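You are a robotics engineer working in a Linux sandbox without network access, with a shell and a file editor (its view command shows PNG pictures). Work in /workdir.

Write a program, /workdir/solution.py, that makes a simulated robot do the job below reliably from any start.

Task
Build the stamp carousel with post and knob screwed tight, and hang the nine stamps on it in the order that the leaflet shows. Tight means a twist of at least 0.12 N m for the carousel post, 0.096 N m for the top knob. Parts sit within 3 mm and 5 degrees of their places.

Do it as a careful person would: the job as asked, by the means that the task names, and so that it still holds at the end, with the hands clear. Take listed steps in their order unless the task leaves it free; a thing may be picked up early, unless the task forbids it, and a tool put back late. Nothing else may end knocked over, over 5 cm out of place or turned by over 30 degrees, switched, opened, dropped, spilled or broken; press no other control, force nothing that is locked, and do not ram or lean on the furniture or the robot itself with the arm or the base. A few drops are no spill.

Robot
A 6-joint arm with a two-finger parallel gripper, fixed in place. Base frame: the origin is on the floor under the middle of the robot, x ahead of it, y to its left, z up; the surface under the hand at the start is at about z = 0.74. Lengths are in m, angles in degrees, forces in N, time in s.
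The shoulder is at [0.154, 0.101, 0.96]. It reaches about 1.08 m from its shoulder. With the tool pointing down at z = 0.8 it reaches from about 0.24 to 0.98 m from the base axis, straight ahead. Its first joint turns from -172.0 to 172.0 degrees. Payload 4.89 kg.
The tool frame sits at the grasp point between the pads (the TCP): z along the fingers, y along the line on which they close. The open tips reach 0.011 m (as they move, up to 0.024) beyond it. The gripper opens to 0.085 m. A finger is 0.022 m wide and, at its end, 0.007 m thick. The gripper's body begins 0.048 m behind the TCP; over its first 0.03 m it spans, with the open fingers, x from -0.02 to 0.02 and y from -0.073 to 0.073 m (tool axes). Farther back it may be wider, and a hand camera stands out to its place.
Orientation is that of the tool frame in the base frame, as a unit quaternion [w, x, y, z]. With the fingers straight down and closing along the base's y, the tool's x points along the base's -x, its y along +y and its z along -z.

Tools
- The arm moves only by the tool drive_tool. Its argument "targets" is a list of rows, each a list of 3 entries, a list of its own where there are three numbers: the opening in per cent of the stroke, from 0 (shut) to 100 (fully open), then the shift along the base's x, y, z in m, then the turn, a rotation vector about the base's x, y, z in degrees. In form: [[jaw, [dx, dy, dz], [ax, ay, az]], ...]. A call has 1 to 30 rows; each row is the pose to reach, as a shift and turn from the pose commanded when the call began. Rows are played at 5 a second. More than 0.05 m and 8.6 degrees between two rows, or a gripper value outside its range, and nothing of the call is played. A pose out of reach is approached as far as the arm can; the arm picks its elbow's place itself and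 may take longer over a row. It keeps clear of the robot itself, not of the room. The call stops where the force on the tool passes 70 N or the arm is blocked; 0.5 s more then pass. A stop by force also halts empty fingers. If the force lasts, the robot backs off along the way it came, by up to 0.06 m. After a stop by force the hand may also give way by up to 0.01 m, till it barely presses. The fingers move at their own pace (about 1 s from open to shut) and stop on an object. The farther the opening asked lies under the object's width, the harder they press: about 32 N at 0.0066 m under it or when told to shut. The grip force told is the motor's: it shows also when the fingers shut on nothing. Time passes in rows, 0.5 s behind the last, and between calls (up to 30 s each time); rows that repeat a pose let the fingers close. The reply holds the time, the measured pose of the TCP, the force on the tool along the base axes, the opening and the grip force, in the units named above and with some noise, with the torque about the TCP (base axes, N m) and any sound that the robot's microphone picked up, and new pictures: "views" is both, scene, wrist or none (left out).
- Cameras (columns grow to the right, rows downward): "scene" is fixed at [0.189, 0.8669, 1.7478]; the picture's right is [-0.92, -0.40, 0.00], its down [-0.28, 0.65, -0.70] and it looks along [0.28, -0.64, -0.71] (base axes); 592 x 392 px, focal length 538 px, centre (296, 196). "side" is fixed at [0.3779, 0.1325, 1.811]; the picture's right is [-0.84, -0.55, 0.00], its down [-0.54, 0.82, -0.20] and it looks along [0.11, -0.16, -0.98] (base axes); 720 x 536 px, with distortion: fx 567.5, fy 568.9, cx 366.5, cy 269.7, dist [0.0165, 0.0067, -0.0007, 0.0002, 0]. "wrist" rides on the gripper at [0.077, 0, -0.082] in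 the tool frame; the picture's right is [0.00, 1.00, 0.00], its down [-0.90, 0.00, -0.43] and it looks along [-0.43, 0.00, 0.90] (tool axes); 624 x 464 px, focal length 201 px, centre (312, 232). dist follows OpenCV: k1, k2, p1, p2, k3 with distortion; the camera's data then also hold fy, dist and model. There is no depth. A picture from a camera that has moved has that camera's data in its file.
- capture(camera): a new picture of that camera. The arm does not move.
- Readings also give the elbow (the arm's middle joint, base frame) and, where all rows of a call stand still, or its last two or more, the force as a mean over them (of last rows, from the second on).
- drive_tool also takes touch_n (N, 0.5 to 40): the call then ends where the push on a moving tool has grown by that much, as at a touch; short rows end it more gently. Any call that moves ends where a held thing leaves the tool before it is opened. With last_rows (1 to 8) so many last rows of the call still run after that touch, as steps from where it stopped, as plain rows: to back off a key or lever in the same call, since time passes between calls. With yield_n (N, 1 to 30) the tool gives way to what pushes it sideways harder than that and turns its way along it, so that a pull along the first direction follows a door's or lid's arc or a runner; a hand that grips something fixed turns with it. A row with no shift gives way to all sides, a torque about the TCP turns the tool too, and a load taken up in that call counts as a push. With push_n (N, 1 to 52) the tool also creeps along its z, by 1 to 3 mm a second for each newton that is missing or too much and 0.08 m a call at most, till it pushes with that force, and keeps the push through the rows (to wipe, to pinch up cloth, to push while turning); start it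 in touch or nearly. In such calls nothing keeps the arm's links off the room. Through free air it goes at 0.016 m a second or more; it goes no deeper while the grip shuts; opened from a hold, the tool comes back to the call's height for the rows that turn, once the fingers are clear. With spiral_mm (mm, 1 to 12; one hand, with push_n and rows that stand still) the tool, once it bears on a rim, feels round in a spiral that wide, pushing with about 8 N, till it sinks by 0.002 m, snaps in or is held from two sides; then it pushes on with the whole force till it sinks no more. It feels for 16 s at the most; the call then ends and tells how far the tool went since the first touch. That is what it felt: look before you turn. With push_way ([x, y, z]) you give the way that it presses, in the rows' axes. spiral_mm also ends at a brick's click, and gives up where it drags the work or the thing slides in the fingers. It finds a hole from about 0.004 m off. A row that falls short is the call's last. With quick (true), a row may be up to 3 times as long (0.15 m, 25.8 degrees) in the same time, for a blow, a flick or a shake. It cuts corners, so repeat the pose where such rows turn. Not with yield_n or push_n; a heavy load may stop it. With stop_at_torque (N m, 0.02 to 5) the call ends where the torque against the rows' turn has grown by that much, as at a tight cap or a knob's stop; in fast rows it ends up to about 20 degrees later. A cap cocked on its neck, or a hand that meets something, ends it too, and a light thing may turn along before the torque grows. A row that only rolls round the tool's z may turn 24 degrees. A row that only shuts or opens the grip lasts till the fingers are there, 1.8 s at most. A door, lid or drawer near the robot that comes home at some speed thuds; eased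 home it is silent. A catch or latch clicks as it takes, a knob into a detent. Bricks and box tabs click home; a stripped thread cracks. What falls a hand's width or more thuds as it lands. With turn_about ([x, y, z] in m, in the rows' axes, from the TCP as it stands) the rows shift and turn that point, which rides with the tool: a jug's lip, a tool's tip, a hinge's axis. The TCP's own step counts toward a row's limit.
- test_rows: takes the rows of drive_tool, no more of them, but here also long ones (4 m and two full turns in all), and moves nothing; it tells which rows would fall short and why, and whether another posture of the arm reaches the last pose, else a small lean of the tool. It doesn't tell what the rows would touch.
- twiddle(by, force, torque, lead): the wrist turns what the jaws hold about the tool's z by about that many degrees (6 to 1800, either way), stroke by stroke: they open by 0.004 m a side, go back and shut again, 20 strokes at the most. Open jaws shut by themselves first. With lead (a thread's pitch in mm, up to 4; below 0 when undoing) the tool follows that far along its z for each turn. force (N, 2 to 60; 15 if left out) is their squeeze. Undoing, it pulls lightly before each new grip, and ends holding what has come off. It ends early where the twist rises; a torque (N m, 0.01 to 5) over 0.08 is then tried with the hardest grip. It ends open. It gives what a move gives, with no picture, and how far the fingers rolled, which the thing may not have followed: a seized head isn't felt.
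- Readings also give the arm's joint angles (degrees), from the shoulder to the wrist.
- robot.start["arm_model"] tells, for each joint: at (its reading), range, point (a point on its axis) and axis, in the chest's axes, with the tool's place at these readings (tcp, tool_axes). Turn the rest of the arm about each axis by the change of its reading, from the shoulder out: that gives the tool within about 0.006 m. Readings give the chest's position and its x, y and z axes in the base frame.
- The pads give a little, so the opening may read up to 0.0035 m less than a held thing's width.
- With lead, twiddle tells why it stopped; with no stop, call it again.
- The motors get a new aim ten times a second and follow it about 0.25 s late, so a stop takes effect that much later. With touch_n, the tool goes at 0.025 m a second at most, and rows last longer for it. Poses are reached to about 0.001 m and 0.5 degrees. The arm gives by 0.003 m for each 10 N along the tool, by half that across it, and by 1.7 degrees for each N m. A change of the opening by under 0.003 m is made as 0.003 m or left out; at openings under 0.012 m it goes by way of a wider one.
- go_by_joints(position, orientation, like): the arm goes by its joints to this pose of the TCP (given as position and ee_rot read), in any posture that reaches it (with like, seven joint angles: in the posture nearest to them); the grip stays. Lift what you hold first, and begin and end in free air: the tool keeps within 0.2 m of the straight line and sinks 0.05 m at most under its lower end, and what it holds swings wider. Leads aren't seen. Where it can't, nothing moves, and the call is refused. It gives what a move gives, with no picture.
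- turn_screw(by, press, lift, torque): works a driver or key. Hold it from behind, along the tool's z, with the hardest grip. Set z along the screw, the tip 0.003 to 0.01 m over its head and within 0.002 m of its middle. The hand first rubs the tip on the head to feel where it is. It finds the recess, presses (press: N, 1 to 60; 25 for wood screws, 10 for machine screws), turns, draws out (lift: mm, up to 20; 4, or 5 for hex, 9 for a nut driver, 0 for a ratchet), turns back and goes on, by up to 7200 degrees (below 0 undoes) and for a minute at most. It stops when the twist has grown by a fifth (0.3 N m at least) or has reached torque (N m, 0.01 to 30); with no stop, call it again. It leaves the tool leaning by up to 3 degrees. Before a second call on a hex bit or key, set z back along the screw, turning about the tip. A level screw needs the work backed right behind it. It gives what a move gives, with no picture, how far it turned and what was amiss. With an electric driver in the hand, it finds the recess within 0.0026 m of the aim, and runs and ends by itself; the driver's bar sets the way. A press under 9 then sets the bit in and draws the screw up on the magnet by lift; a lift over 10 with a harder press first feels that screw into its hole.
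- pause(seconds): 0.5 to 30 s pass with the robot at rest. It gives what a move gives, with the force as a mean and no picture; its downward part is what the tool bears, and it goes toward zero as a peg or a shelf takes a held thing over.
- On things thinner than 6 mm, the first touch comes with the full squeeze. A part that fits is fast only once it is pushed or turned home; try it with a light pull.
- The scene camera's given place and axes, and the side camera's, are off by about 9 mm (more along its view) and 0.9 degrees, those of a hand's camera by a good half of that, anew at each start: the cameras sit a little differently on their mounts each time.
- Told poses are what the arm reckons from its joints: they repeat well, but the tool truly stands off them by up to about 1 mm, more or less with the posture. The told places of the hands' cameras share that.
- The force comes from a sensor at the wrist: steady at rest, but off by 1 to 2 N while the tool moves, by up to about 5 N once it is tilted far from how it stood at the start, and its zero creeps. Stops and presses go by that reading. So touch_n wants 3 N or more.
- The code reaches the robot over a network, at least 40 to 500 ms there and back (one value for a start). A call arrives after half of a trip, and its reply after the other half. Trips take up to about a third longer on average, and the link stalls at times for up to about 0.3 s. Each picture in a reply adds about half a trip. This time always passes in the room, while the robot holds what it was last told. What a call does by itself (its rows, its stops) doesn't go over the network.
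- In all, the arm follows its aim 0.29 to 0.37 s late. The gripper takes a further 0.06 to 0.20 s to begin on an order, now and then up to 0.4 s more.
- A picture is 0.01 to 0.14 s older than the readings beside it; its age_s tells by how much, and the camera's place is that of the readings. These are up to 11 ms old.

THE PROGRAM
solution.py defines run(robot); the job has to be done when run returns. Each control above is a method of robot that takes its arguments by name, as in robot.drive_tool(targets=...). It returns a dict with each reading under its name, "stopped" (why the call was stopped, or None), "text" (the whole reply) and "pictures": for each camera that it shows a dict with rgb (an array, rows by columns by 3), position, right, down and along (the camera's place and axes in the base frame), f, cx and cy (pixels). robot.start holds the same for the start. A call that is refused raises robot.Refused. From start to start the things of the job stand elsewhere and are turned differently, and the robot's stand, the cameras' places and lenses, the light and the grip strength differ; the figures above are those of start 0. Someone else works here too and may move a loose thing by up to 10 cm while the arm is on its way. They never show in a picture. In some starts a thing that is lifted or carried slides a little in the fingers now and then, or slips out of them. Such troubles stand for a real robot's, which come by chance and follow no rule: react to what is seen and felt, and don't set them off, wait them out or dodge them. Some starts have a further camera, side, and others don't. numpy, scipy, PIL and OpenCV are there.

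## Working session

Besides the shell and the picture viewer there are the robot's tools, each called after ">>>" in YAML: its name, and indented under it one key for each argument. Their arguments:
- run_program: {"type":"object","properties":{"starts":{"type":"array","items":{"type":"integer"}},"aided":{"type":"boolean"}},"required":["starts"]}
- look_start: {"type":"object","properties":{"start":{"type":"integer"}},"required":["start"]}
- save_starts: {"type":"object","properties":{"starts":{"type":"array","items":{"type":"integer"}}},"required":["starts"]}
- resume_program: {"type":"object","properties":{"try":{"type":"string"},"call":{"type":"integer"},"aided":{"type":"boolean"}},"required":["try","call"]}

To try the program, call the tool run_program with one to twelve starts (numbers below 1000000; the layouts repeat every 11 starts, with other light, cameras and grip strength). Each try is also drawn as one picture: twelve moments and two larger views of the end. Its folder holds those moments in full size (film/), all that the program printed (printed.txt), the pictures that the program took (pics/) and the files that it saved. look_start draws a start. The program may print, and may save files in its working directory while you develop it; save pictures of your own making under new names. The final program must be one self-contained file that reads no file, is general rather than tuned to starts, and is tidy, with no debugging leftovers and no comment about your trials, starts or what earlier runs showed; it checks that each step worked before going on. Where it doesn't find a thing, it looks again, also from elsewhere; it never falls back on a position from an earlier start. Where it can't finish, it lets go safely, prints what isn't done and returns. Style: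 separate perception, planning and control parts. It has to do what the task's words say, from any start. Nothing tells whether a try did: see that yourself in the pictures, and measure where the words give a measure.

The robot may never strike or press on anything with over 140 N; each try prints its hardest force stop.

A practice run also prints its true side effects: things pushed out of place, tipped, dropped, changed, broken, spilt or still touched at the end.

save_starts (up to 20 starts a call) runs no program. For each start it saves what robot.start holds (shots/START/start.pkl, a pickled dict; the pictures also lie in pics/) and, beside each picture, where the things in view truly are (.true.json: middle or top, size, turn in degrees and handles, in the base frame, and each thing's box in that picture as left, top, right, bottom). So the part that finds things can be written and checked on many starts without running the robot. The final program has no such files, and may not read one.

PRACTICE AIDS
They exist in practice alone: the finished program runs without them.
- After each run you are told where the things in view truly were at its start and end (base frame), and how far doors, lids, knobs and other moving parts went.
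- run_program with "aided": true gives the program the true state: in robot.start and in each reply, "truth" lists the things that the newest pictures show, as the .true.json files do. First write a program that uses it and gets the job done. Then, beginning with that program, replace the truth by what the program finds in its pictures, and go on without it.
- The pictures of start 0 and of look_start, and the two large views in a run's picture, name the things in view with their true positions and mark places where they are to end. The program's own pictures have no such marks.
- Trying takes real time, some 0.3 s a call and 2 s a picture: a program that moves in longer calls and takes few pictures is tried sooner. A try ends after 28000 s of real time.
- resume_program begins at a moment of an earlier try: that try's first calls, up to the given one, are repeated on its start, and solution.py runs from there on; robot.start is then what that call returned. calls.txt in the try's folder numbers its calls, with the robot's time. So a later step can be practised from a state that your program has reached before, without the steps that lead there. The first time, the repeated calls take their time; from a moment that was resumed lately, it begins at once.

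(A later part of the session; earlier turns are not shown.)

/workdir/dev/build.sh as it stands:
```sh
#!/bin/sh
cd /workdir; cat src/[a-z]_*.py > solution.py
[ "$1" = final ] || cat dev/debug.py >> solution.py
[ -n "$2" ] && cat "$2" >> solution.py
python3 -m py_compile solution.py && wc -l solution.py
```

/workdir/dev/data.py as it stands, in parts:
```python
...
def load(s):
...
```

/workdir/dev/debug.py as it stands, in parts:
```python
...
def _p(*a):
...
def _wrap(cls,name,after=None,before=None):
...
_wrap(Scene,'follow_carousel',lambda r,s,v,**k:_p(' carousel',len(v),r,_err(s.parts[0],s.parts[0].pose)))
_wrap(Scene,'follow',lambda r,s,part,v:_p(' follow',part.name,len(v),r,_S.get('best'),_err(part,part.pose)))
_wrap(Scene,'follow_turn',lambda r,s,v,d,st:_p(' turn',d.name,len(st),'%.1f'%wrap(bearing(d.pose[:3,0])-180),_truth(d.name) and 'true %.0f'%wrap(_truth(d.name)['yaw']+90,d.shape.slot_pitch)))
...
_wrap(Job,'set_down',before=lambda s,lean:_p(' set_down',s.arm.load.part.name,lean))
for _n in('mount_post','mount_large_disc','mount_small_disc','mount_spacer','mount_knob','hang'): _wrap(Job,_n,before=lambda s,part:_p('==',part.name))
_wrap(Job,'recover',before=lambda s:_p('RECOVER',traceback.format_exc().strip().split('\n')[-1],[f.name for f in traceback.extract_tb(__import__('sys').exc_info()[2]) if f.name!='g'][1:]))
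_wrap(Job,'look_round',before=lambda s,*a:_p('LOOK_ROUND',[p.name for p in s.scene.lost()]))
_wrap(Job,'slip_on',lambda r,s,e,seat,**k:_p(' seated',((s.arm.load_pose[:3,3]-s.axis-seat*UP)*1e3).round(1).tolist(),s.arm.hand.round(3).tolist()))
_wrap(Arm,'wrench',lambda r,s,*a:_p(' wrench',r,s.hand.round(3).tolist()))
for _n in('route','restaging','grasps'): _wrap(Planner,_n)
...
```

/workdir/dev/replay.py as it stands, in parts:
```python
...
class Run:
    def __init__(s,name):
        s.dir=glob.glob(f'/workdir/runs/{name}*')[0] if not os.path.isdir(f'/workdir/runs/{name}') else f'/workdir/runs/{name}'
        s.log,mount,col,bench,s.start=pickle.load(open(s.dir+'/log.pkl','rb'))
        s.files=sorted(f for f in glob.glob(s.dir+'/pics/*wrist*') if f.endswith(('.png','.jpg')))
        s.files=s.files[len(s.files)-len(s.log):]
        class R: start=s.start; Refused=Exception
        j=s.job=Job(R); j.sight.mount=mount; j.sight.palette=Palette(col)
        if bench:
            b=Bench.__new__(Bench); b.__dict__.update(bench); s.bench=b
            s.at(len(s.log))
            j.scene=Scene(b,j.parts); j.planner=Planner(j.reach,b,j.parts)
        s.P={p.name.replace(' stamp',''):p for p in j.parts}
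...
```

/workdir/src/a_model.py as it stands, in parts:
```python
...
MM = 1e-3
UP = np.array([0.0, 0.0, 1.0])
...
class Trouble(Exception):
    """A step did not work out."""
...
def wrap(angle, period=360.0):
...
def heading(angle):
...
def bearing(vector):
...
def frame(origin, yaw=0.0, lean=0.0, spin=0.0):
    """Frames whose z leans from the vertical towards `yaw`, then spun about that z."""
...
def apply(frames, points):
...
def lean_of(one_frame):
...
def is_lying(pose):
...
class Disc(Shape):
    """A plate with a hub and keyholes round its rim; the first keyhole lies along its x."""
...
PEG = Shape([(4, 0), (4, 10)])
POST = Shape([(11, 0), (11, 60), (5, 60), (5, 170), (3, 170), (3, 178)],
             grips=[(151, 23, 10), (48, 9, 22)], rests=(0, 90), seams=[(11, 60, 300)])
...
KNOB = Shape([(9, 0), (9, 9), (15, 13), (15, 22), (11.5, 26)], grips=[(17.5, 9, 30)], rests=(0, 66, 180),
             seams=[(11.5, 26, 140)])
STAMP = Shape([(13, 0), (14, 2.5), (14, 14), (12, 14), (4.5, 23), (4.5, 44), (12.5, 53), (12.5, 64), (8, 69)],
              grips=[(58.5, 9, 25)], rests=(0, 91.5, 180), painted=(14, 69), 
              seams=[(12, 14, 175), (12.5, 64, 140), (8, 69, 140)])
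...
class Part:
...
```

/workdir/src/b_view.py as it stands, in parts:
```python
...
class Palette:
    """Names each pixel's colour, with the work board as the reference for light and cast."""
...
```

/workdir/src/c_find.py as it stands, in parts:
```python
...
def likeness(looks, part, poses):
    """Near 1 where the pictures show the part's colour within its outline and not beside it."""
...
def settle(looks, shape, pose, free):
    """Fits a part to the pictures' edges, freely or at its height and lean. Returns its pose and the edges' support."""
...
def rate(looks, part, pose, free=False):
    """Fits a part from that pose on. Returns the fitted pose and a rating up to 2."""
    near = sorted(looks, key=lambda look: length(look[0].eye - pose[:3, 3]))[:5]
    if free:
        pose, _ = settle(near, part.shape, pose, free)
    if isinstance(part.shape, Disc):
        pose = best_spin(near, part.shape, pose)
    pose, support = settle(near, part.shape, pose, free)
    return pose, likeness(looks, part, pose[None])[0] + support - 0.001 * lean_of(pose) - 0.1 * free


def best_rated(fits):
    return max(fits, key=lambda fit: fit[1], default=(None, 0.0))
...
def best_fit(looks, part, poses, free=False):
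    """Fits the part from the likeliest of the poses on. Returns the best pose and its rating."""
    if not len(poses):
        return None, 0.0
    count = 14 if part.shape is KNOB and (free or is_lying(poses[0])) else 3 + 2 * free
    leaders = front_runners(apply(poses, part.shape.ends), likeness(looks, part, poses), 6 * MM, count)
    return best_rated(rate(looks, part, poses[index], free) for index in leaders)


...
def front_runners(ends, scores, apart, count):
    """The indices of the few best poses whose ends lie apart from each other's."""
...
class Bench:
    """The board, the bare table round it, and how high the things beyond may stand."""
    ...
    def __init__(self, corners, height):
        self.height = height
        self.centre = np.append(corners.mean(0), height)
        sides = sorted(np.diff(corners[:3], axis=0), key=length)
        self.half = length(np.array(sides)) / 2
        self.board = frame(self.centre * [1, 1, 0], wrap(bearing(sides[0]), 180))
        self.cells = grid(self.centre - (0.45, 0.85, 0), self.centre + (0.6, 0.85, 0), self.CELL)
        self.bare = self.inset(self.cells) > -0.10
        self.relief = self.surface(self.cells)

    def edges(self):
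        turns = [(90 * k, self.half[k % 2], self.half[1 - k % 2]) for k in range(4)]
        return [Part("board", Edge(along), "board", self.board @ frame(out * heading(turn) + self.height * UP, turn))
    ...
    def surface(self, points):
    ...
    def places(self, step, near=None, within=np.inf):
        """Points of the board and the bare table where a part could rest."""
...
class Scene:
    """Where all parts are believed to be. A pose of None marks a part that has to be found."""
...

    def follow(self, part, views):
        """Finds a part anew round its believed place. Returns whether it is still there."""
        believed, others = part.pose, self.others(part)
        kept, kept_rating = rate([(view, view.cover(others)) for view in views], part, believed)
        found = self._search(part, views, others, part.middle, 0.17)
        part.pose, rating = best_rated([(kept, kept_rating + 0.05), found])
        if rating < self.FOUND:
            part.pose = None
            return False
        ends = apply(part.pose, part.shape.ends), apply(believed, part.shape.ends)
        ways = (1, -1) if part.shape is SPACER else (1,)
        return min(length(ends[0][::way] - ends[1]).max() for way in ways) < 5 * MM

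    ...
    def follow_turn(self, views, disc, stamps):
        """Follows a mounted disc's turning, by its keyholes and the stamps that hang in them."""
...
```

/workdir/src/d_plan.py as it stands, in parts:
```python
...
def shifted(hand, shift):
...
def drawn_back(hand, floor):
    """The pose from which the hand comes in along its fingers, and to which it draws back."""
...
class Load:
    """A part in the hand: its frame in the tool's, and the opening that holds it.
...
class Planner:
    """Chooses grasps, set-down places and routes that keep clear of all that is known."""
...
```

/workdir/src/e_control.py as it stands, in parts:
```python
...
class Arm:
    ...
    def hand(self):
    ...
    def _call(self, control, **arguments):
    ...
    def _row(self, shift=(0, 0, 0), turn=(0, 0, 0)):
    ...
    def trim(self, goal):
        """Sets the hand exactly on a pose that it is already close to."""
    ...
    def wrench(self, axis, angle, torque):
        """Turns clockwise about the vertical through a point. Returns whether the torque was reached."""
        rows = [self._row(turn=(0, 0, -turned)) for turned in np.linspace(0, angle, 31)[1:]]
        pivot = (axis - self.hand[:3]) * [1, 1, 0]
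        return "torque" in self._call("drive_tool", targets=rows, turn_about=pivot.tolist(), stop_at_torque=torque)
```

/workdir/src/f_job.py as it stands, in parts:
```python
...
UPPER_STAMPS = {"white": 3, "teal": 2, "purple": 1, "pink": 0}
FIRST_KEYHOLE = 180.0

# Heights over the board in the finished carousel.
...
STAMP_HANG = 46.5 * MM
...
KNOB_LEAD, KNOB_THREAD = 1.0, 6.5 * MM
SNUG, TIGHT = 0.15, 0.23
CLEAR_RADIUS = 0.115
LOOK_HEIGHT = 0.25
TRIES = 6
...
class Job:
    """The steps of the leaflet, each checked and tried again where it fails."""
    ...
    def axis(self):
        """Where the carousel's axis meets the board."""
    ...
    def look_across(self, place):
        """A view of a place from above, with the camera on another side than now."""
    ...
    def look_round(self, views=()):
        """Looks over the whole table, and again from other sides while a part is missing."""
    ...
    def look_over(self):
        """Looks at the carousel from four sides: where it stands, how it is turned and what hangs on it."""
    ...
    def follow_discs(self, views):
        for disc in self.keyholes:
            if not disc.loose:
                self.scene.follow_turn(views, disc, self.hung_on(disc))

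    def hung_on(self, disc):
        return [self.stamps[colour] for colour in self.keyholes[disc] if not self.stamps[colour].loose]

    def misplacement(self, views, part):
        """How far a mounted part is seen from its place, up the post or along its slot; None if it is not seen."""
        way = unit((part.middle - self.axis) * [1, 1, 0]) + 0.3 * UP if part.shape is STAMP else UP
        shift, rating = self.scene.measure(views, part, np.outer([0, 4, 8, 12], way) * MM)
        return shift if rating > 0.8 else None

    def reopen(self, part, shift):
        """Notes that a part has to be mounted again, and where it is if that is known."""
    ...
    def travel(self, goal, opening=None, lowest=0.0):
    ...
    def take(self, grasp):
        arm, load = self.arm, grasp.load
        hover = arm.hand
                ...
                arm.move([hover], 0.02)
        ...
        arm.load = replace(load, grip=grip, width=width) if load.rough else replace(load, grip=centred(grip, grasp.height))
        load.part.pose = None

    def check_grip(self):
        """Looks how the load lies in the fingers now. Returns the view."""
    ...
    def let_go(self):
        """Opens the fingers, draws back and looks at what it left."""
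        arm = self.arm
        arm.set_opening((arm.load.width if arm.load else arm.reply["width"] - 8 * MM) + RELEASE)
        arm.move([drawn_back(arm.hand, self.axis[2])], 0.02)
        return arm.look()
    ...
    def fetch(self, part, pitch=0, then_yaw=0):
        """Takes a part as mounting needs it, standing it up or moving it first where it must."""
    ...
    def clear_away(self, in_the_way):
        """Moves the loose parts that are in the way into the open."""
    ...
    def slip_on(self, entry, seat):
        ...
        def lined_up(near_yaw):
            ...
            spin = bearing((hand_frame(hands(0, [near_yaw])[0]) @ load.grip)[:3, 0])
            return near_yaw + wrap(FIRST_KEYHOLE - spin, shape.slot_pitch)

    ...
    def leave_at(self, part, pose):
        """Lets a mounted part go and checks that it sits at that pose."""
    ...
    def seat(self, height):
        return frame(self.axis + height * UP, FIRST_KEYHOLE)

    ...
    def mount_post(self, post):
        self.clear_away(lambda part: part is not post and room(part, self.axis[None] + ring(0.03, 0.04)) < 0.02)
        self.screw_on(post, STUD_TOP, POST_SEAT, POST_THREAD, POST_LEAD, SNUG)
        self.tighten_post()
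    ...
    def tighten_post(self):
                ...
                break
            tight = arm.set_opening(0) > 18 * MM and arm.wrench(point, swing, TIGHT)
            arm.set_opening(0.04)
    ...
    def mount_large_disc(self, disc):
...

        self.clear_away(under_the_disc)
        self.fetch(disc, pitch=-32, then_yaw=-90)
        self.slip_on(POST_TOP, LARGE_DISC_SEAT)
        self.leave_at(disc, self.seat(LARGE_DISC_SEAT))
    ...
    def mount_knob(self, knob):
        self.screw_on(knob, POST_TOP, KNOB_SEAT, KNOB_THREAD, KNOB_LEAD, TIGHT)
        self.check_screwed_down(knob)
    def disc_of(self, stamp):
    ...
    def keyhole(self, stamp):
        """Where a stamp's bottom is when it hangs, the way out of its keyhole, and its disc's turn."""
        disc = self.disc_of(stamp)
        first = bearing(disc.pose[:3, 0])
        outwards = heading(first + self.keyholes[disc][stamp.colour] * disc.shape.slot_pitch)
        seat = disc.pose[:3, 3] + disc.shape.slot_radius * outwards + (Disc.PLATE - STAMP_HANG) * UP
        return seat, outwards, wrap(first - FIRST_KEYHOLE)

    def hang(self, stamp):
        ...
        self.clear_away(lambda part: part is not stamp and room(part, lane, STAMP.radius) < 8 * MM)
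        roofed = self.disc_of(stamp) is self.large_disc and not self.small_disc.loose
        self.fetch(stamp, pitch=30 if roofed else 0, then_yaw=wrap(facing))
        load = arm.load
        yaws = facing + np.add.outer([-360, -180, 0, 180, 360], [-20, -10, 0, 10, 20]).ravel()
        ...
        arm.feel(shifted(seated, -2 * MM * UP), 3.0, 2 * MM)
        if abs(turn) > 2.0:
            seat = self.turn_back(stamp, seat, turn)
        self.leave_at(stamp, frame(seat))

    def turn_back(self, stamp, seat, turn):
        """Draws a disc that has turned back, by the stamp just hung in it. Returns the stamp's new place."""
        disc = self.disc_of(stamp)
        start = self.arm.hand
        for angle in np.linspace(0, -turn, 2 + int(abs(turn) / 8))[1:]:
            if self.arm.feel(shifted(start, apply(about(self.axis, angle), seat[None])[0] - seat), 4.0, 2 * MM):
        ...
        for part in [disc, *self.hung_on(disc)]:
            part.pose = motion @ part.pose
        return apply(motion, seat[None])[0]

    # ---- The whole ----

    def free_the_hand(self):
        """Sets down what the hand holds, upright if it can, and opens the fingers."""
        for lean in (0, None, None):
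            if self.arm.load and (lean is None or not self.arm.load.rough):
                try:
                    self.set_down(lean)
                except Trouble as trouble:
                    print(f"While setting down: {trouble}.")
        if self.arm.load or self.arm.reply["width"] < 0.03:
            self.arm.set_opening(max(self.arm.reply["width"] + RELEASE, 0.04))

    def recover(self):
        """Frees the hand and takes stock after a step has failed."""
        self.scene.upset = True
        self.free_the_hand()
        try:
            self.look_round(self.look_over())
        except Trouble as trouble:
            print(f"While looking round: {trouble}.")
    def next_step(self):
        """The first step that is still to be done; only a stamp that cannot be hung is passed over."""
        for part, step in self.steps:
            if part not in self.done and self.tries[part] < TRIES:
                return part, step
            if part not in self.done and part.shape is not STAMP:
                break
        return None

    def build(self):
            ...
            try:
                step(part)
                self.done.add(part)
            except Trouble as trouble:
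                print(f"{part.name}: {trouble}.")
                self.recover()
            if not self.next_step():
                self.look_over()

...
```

View /workdir/viz/a.png

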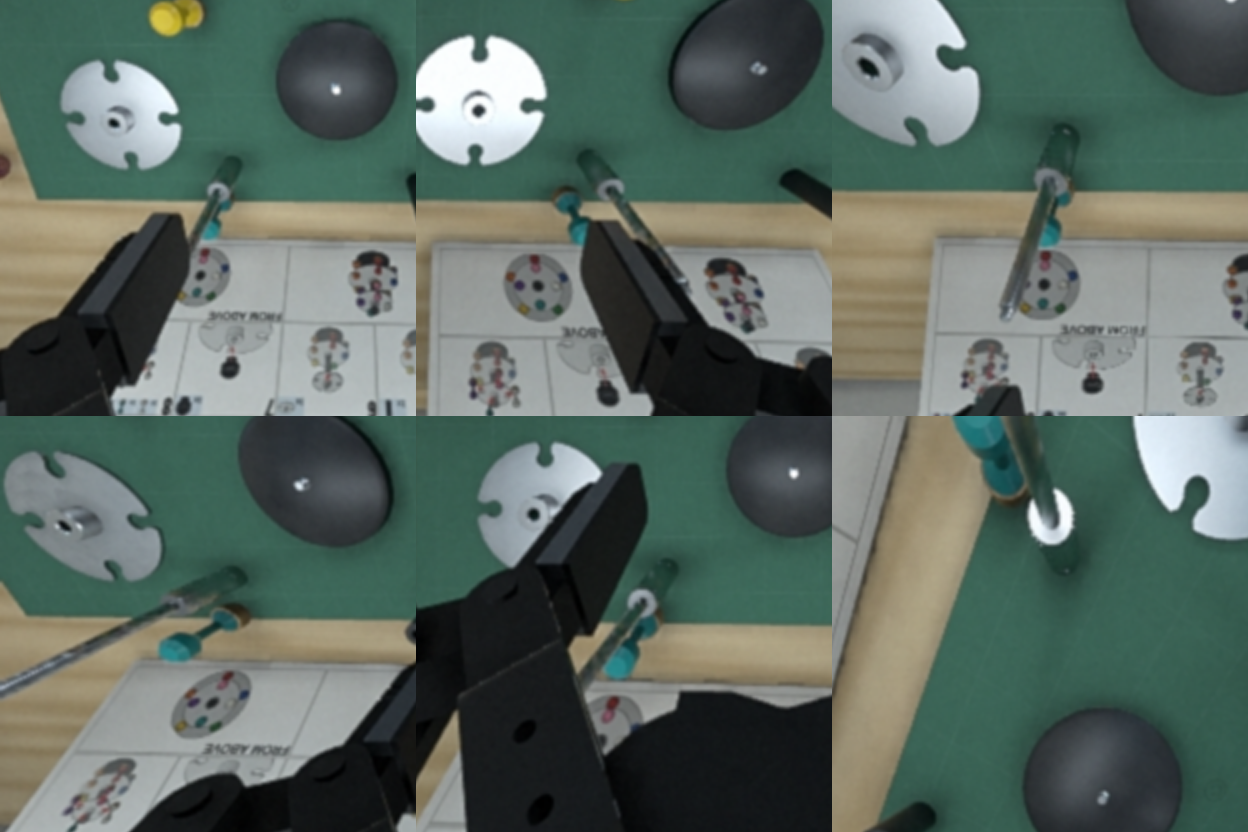

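```bash
cd /workdir; cp -r src dev/src_v2; python3 - <<'E'
import re
def sub(path, old, new, n=1):
    s=open(path).read(); assert s.count(old)==n, (path, old, s.count(old)); open(path,'w').write(s.replace(old,new))
c='src/c_find.py'
sub(c,'''    pose, support = settle(near, part.shape, pose, free)
    return pose, likeness(looks, part, pose[None])[0] + support - 0.001 * lean_of(pose) - 0.1 * free
''','''    pose, support = settle(near, part.shape, pose, free)
    by_colour = 0.5 if part.colour == "mirror" else 1.0
    rating = by_colour * likeness(looks, part, pose[None])[0] + (2 - by_colour) * support
    return pose, rating - 0.001 * lean_of(pose) - 0.1 * free
''')
sub(c,'''    count = 14 if part.shape is KNOB and (free or is_lying(poses[0])) else 3 + 2 * free
    leaders = front_runners(apply(poses, part.shape.ends), likeness(looks, part, poses), 6 * MM, count)
''','''    ambiguous = part.shape is POST or (part.shape is KNOB and (free or is_lying(poses[0])))
    apart = 15 * MM if part.shape is POST else 6 * MM
    leaders = front_runners(apply(poses, part.shape.ends), likeness(looks, part, poses), apart, 14 if ambiguous else 3 + 2 * free)
''')
sub(c,'''    def follow(self, part, views):''','''    def follow(self, part, views, within=0.17):''')
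sub(c,'''part.middle, 0.17)''','''part.middle, within)''')
sub(c,'''        self.relief = self.surface(self.cells)

''','''        self.relief = self.surface(self.cells)
        self.front = bearing(self.board[:3, 0]) + 180

''')
e='src/e_control.py'
sub(e,'''        return "torque" in self._call("drive_tool", targets=rows, turn_about=pivot.tolist(), stop_at_torque=torque)
''','''        self._call("drive_tool", targets=rows, turn_about=pivot.tolist(), stop_at_torque=torque)

    def twist(self, axis):
        """The torque about the vertical through a point, as the wrist reads it."""
        return self.reply["wrist_torque"][2] + np.cross(self.hand[:3] - axis, self.reply["ft_force"])[2]

    def tighten(self, axis, angle, torque):
        """Turns clockwise in small steps, feeling the twist at rest. Returns whether the torque was reached."""
        slack, twists = self.twist(axis), [0.0]
        for _ in range(int(angle / 2)):
            pivot = (axis - self.hand[:3]) * [1, 1, 0]
            rows = [self._row(turn=(0, 0, -turned)) for turned in (1, 2, 2, 2)]
            self._call("drive_tool", targets=rows, turn_about=pivot.tolist())
            twists.append(self.twist(axis) - slack)
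            if np.mean(twists[-2:]) > torque:
                return True
        return False
''')
sub(e,'''"""Turns clockwise about the vertical through a point. Returns whether the torque was reached."""''','''"""Turns clockwise about the vertical through a point, up to the torque."""''')
f='src/f_job.py'
sub(f,'''FIRST_KEYHOLE = 180.0
''','')
sub(f,'''SNUG, TIGHT = 0.15, 0.23
''','''POST_SNUG, POST_TIGHT, KNOB_TIGHT = 0.15, 0.23, 0.2
''')
sub(f,'POST_LEAD, SNUG)','POST_LEAD, POST_SNUG)')
sub(f,'arm.wrench(point, swing, TIGHT)','arm.tighten(point, swing, POST_TIGHT)')
sub(f,'KNOB_LEAD, TIGHT)','KNOB_LEAD, KNOB_TIGHT)')
sub(f,'wrap(FIRST_KEYHOLE - spin','wrap(self.scene.bench.front - spin')
sub(f,'height * UP, FIRST_KEYHOLE)','height * UP, self.scene.bench.front)')
sub(f,'''            if not disc.loose:
                self.scene.follow_turn(views, disc, self.hung_on(disc))
''','''            if not disc.loose:
                self.scene.follow_turn(views, disc, self.hung_on(disc))
                if len(self.hung_on(disc)) == disc.shape.slots and self.is_turned(disc, 2.2 * MM):
                    self.done.discard(disc)

    def turn_of(self, disc):
        return wrap(bearing(disc.pose[:3, 0]) - self.scene.bench.front)

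    def is_turned(self, disc, most):
        """Whether a disc's keyholes stand farther than that from their places."""
        return abs(np.radians(self.turn_of(disc))) * disc.shape.slot_radius > most
''')
sub(f,'''        """Where a stamp's bottom is when it hangs, the way out of its keyhole, and its disc's turn."""
        disc = self.disc_of(stamp)
        first = bearing(disc.pose[:3, 0])
        outwards = heading(first + self.keyholes[disc][stamp.colour] * disc.shape.slot_pitch)
        seat = disc.pose[:3, 3] + disc.shape.slot_radius * outwards + (Disc.PLATE - STAMP_HANG) * UP
        return seat, outwards, wrap(first - FIRST_KEYHOLE)
''','''        """Where a stamp's bottom is when it hangs, and the way out of its keyhole."""
        disc = self.disc_of(stamp)
        outwards = heading(bearing(disc.pose[:3, 0]) + self.keyholes[disc][stamp.colour] * disc.shape.slot_pitch)
        return disc.pose[:3, 3] + disc.shape.slot_radius * outwards + (Disc.PLATE - STAMP_HANG) * UP, outwards

    def pitch_over(self, disc):
        """The pitch at which the hand gets at the heads of a disc's stamps."""
        return 30 if disc is self.large_disc and not self.small_disc.loose else 0
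''')
sub(f,'''        arm = self.arm
        seat, outwards, turn = self.keyhole(stamp)
''','''        arm, disc = self.arm, self.disc_of(stamp)
        seat, outwards = self.keyhole(stamp)
''')
sub(f,'''        roofed = self.disc_of(stamp) is self.large_disc and not self.small_disc.loose
        self.fetch(stamp, pitch=30 if roofed else 0, then_yaw=wrap(facing))
''','''        self.fetch(stamp, self.pitch_over(disc), wrap(facing))
''')
sub(f,'''        if abs(turn) > 2.0:
            seat = self.turn_back(stamp, seat, turn)
        self.leave_at(stamp, frame(seat))

    def turn_back(self, stamp, seat, turn):
        """Draws a disc that has turned back, by the stamp just hung in it. Returns the stamp's new place."""
        disc = self.disc_of(stamp)
        start = self.arm.hand
''','''        if self.is_turned(disc, 1.6 * MM):
            self.turn_back(disc, seat)
        self.leave_at(stamp, frame(self.keyhole(stamp)[0]))

    def turn_back(self, disc, seat):
        """Draws a disc that has turned back, by the stamp that the hand holds at that seat in it."""
        start, turn = self.arm.hand, self.turn_of(disc)
''')
sub(f,'''            part.pose = motion @ part.pose
        return apply(motion, seat[None])[0]
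''','''            part.pose = motion @ part.pose

    def true_up(self, disc):
        """Takes hold of one of the stamps that hang in a disc, to turn the disc back."""
        pitch = self.pitch_over(disc)
        grasps = [grasp for stamp in self.hung_on(disc) for grasp in self.planner.grasps(stamp, [pitch, 1.4 * pitch], [0])[:1]]
        if not grasps:
            raise Trouble("it has turned, and there is no room to turn it back")
        grasp = min(grasps, key=lambda grasp: abs(grasp.hand[3]))
        stamp, hover = grasp.load.part, drawn_back(grasp.hand, self.axis[2])
        self.travel(hover, grasp.opening)
        self.arm.trim(hover)
        self.take(replace(grasp, hand=shifted(grasp.hand, 2 * MM * UP)))
        self.reopen(stamp, None)
        self.turn_back(disc, self.keyhole(stamp)[0])
        self.leave_at(stamp, frame(self.keyhole(stamp)[0]))
        self.done.add(stamp)
''')
sub(f,'''        self.clear_away(under_the_disc)
        self.fetch(disc, pitch=-32, then_yaw=-90)
''','''        self.clear_away(under_the_disc)
        self.fetch(disc, pitch=-32, then_yaw=-90)
''')
sub(f,'''    def recover(self):
        """Frees the hand and takes stock after a step has failed."""
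        self.scene.upset = True
        self.free_the_hand()
        try:
            self.look_round(self.look_over())
''','''    def recover(self, part):
        """Frees the hand and takes stock after a part's step has failed."""
        self.scene.upset = True
        self.free_the_hand()
        try:
            views = self.look_over()
            if part.loose and part.pose is not None:
                views += self.look_across(part.middle)
                self.scene.follow(part, views, np.inf)
            self.look_round(views)
''')
sub(f,'''        """The first step that is still to be done; only a stamp that cannot be hung is passed over."""
        for part, step in self.steps:
            if part not in self.done and self.tries[part] < TRIES:
                return part, step
            if part not in self.done and part.shape is not STAMP:
                break
''','''        """The first step that is still to be done; a part of the stack that is missing ends the work."""
        for part, step in self.steps:
            if part not in self.done and self.tries[part] < TRIES:
                return part, self.true_up if part in self.keyholes and self.hung_on(part) else step
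            if part not in self.done and part.loose and part.shape is not STAMP:
                break
''')
sub(f,'''            try:
                step(part)
                self.done.add(part)
            except Trouble as trouble:
                print(f"{part.name}: {trouble}.")
                self.recover()
''','''            try:
                step(part)
                self.done.add(part)
            except Trouble as trouble:
                print(f"{part.name}: {trouble}.")
                self.recover(part)
''')
d='dev/debug.py'
sub(d,"before=lambda s:_p('RECOVER'","before=lambda s,part:_p('RECOVER'")
sub(d,"lambda r,s,part,v:_p(' follow'","lambda r,s,part,v,*a:_p(' follow'")
sub(d,"'mount_knob','hang')","'mount_knob','hang','true_up')")
sub(d,"_wrap(Arm,'wrench',lambda r,s,*a:_p(' wrench',r,s.hand.round(3).tolist()))","_wrap(Arm,'tighten',lambda r,s,*a:_p(' tighten',r,s.hand.round(3).tolist()))\n_wrap(Arm,'twist',lambda r,s,*a:_p('  twist %.3f yaw %.1f'%(r,s.hand[3])))")
E
sed -i 's/b.__dict__.update(bench); s.bench=b/b.front=180.0; b.__dict__.update(bench); s.bench=b/' dev/replay.py; sh dev/build.sh
```

```text
2095 solution.py
```

```bash
cd /workdir; python3 - <<'E'
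def sub(path, old, new, n=1):
    s=open(path).read(); assert s.count(old)==n, (path, old, s.count(old)); open(path,'w').write(s.replace(old,new))
f='src/f_job.py'
sub(f,'''        load.part.pose = None

    def check_grip''','''        self.reopen(load.part, None)

    def check_grip''')
sub(f,'''        self.reopen(stamp, None)
        self.turn_back''','''        self.turn_back''')
E
cat > dev/res.sh <<'E'
#!/bin/sh
# usage: res.sh try pic 'python code using job'
cd /workdir
cat > dev/_res.py <<EOF

def _resume(robot):
    log,mount,col,bench,start=pickle.load(open('/workdir/runs/$1/log.pkl','rb'))
    class R: pass
    r0=robot.start; robot.start=dict(start); job=Job(robot); job.arm.reply=r0 if 'ee_rot' in r0 else log[$2-1][0]; job.arm.opening=job.arm.reply['width']
    job.sight.mount=mount; job.sight.palette=Palette(col)
    b=Bench.__new__(Bench); b.front=180.0; b.__dict__.update(bench)
    q,parts,load=log[$2-1]
    for name,pose,loose in parts:
        if name not in [x.name for x in job.parts]: job.parts.append(Part('peg',PEG,'wood'))
        x=[x for x in job.parts if x.name==name][0]; x.pose=pose; x.loose=loose
        if not loose: job.done.add(x)
    job.scene=Scene(b,job.parts); job.planner=Planner(job.reach,b,job.parts)
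    P={p.name.replace(' stamp',''):p for p in job.parts}
    if load:
        x=P[load[0].replace(' stamp','')]; job.arm.load=Load(x,load[1],job.arm.reply['width']); job.arm.opening=0.0
    $3
    print([p.name for p,_ in job.steps if p not in job.done])
_run0=_resume
EOF
sh dev/build.sh dbg dev/_res.py
E
grep -nE " p6[1-5] " runs/015_start27/log.txt | cut -c1-160
```

```text
137:1017.9 c308 p65  carousel 4 True [0.6459, -0.0493, 0.7614] lean 0.0 ERR [-1.1, -0.3, 0.4] tilt 0 yaw -90.0
138:1017.9 c308 p65  turn large disc 5 -5.5 true -6
139:1017.9 c308 p65  turn small disc 0 -5.9 true -6
140:1017.9 c308 p65  measure blue stamp 4 1.72 [-0.0, -0.2, -1.3] [0.6307, 0.019, 0.8194] lean 0.0 ERR [-1.3, 0.0, 0.4] tilt 0 yaw 101.0
141:1017.9 c308 p65  measure green stamp 4 1.93 [0.1, 0.0, -1.0] [0.7062, -0.0139, 0.8194] lean 0.0 ERR [-0.8, -0.9, 0.4] tilt 0 yaw 90.0
142:1017.9 c308 p65  measure yellow stamp 4 1.94 [0.1, -0.0, -0.8] [0.6982, -0.0958, 0.8194] lean 0.0 ERR [-0.8, -0.8, 0.4] tilt 0 yaw -31.0
143:1017.9 c308 p65  measure orange stamp 4 1.55 [0.1, 0.1, -1.2] [0.6179, -0.1135, 0.8194] lean 0.0 ERR [-1.1, -0.5, 0.4] tilt 0 yaw -176.0
144:1017.9 c308 p65  measure red stamp 4 1.91 [0.1, -0.2, -1.2] [0.5762, -0.0426, 0.8194] lean 0.0 ERR [-0.8, -0.6, 0.4] tilt 1 yaw -153.0
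145:1017.9 c308 p65  measure knob 4 1.81 [0.3, 0.1, 0.5] [0.6459, -0.0493, 0.9519] lean 0.0 ERR [-1.1, -0.3, -0.1] tilt 0 yaw 84.0
146:1017.9 c308 p65 == white stamp
```

```bash
cd /workdir; sh dev/res.sh 015_start27 65 'job.look_over(); job.build(); job.withdraw()'
```

```text
2113 solution.py
```

>>> resume_program:
  try: "015_start27"
  call: 308
  aided: true

```text
start 27: the program ran to its end; ended at 1247 s after 97 calls; force stops 0; side effects: none; picture: runs/018_start27/film.png
truly, at the start (base frame, m): spacer tube middle [0.494, 0.1, 0.781], turned -140.0 degrees; large slotted disc middle [0.683, 0.152, 0.756], turned -90.0 degrees; red wooden stamp middle [0.487, -0.226, 0.78], turned -72.0 degrees; orange wooden stamp middle [0.524, 0.156, 0.78], turned -94.0 degrees; yellow wooden stamp middle [0.664, -0.45, 0.753], turned 11.0 degrees; green wooden stamp middle [0.563, 0.266, 0.78], turned 167.0 degrees; blue wooden stamp middle [0.545, 0.001, 0.78], turned 26.0 degrees; small slotted disc middle [0.524, -0.39, 0.756], turned 46.0 degrees; pink wooden stamp middle [0.552, 0.066, 0.78], turned 51.0 degrees; purple wooden stamp middle [0.784, -0.31, 0.78], turned -105.0 degrees; teal wooden stamp middle [0.772, -0.116, 0.78], turned -92.0 degrees; white wooden stamp middle [0.695, 0.29, 0.78], turned -65.0 degrees; carousel post middle [0.742, -0.163, 0.835], turned -90.0 degrees; top knob middle [0.543, -0.167, 0.759], turned 90.0 degrees; carousel foot middle [0.647, -0.048, 0.761], turned -90.0 degrees; green work board middle [0.637, -0.048, 0.748], turned -90.0 degrees
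truly, at the end (base frame, m): spacer tube middle [0.647, -0.048, 0.883], turned -24.0 degrees; large slotted disc middle [0.647, -0.049, 0.838], turned -90.0 degrees; red wooden stamp middle [0.577, -0.049, 0.819], turned -154.0 degrees; orange wooden stamp middle [0.625, -0.115, 0.819], turned -169.0 degrees; yellow wooden stamp middle [0.703, -0.089, 0.819], turned -26.0 degrees; green wooden stamp middle [0.703, -0.007, 0.819], turned 95.0 degrees; blue wooden stamp middle [0.625, 0.018, 0.819], turned 109.0 degrees; small slotted disc middle [0.647, -0.048, 0.928], turned 89.0 degrees; pink wooden stamp middle [0.599, -0.048, 0.909], turned -38.0 degrees; purple wooden stamp middle [0.645, -0.095, 0.909], turned -14.0 degrees; teal wooden stamp middle [0.693, -0.05, 0.909], turned 147.0 degrees; white wooden stamp middle [0.647, -0.002, 0.909], turned 25.0 degrees; carousel post middle [0.647, -0.049, 0.857], turned -78.0 degrees; top knob middle [0.647, -0.049, 0.952], turned 84.0 degrees; carousel foot middle [0.647, -0.049, 0.761], turned -90.0 degrees; green work board middle [0.637, -0.048, 0.748], turned -90.0 degrees
[]
```

```bash
cd /workdir; sh dev/build.sh; cat > dev/chk.py <<'E'
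import sys,glob,pickle,numpy as np,re
LOW={'blue':108,'green':36,'yellow':324,'orange':252,'red':180}; UPP={'white':90,'teal':0,'purple':270,'pink':180}
for d in sorted(glob.glob(f'/workdir/runs/{sys.argv[1]}_start*'),key=lambda d:int(d.split('start')[-1])):
    log,*_=pickle.load(open(d+'/log.pkl','rb')); T={}
    for q,*_ in log: T.update({x['name']:x for x in q.get('truth',[])})
    txt=open(d+'/log.txt').read()
    rec=[re.sub(r'.*Trouble: ','',l)[:50] for l in txt.split('\n') if 'RECOVER' in l]
    s=''
    if T:
        f=np.array(T['carousel foot']['centre'])*[1,1,0]; e={}
        for n,z in (('carousel post',.857),('large slotted disc',.838),('spacer tube',.883),('small slotted disc',.928),('top knob',.952)): e[n]=np.linalg.norm(T[n]['centre']-f-[0,0,z])
        for D,r,z in ((LOW,.07,.819),(UPP,.046,.909)):
            for c,a in D.items(): e[c]=np.linalg.norm(T[c+' wooden stamp']['centre']-f-[r*np.cos(np.radians(a)),r*np.sin(np.radians(a)),z])
        w=max(e,key=e.get); s=f"worst {w} {e[w]*1e3:.1f} foot {T['carousel foot']['yaw']} discs {T['large slotted disc']['yaw']} {T['small slotted disc']['yaw']}"
    print(d.split('/')[-1],'t %.0f'%log[-1][0]['t'],s,'trueup',txt.count('== large disc')+txt.count('== small disc')-2,rec)
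E
python3 dev/chk.py 015
```

```text
2094 solution.py
015_start22 t 1376 worst purple 1.4 foot -90.0 discs -90.0 -91.0 trueup 0 []
015_start25 t 1398 worst green 3.4 foot -90.0 discs -92.0 0.0 trueup 1 ["it slipped out of the fingers ['hang', 'travel', '", "it slipped out of the fingers ['mount_small_disc',"]
015_start26 t 1218 worst pink 2.0 foot -90.0 discs -18.0 -90.0 trueup 0 ["it slipped out of the fingers ['hang', 'travel', '"]
015_start27 t 1189 worst red 7.0 foot -90.0 discs -96.0 91.0 trueup 1 ["it slipped out of the fingers ['mount_small_disc',"]
015_start28 t 1060 worst yellow 2.5 foot -90.0 discs 52.0 -92.0 trueup 0 []
015_start29 t 1532 worst yellow 9.7 foot -90.0 discs -25.0 1.0 trueup 0 ["the fingers did not close on it ['mount_knob', 'sc"]
015_start30 t 395 worst purple 401.5 foot -90.0 discs -90.0 -90.0 trueup -2 ["there is no room to take it ['mount_post', 'screw_", "there is no room to take it ['mount_post', 'screw_", "there is no room to take it ['mount_post', 'screw_", "there is no room to take it ['mount_post', 'screw_", "there is no room to take it ['mount_post', 'screw_", "there is no room to take it ['mount_post', 'screw_"]
015_start31 t 1221 worst red 10.0 foot -91.0 discs -98.0 -1.0 trueup 0 ["it slipped out of the fingers ['hang', 'travel', '"]
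015_start32 t 1120 worst blue 1.5 foot -90.0 discs -89.0 -90.0 trueup 0 []
```

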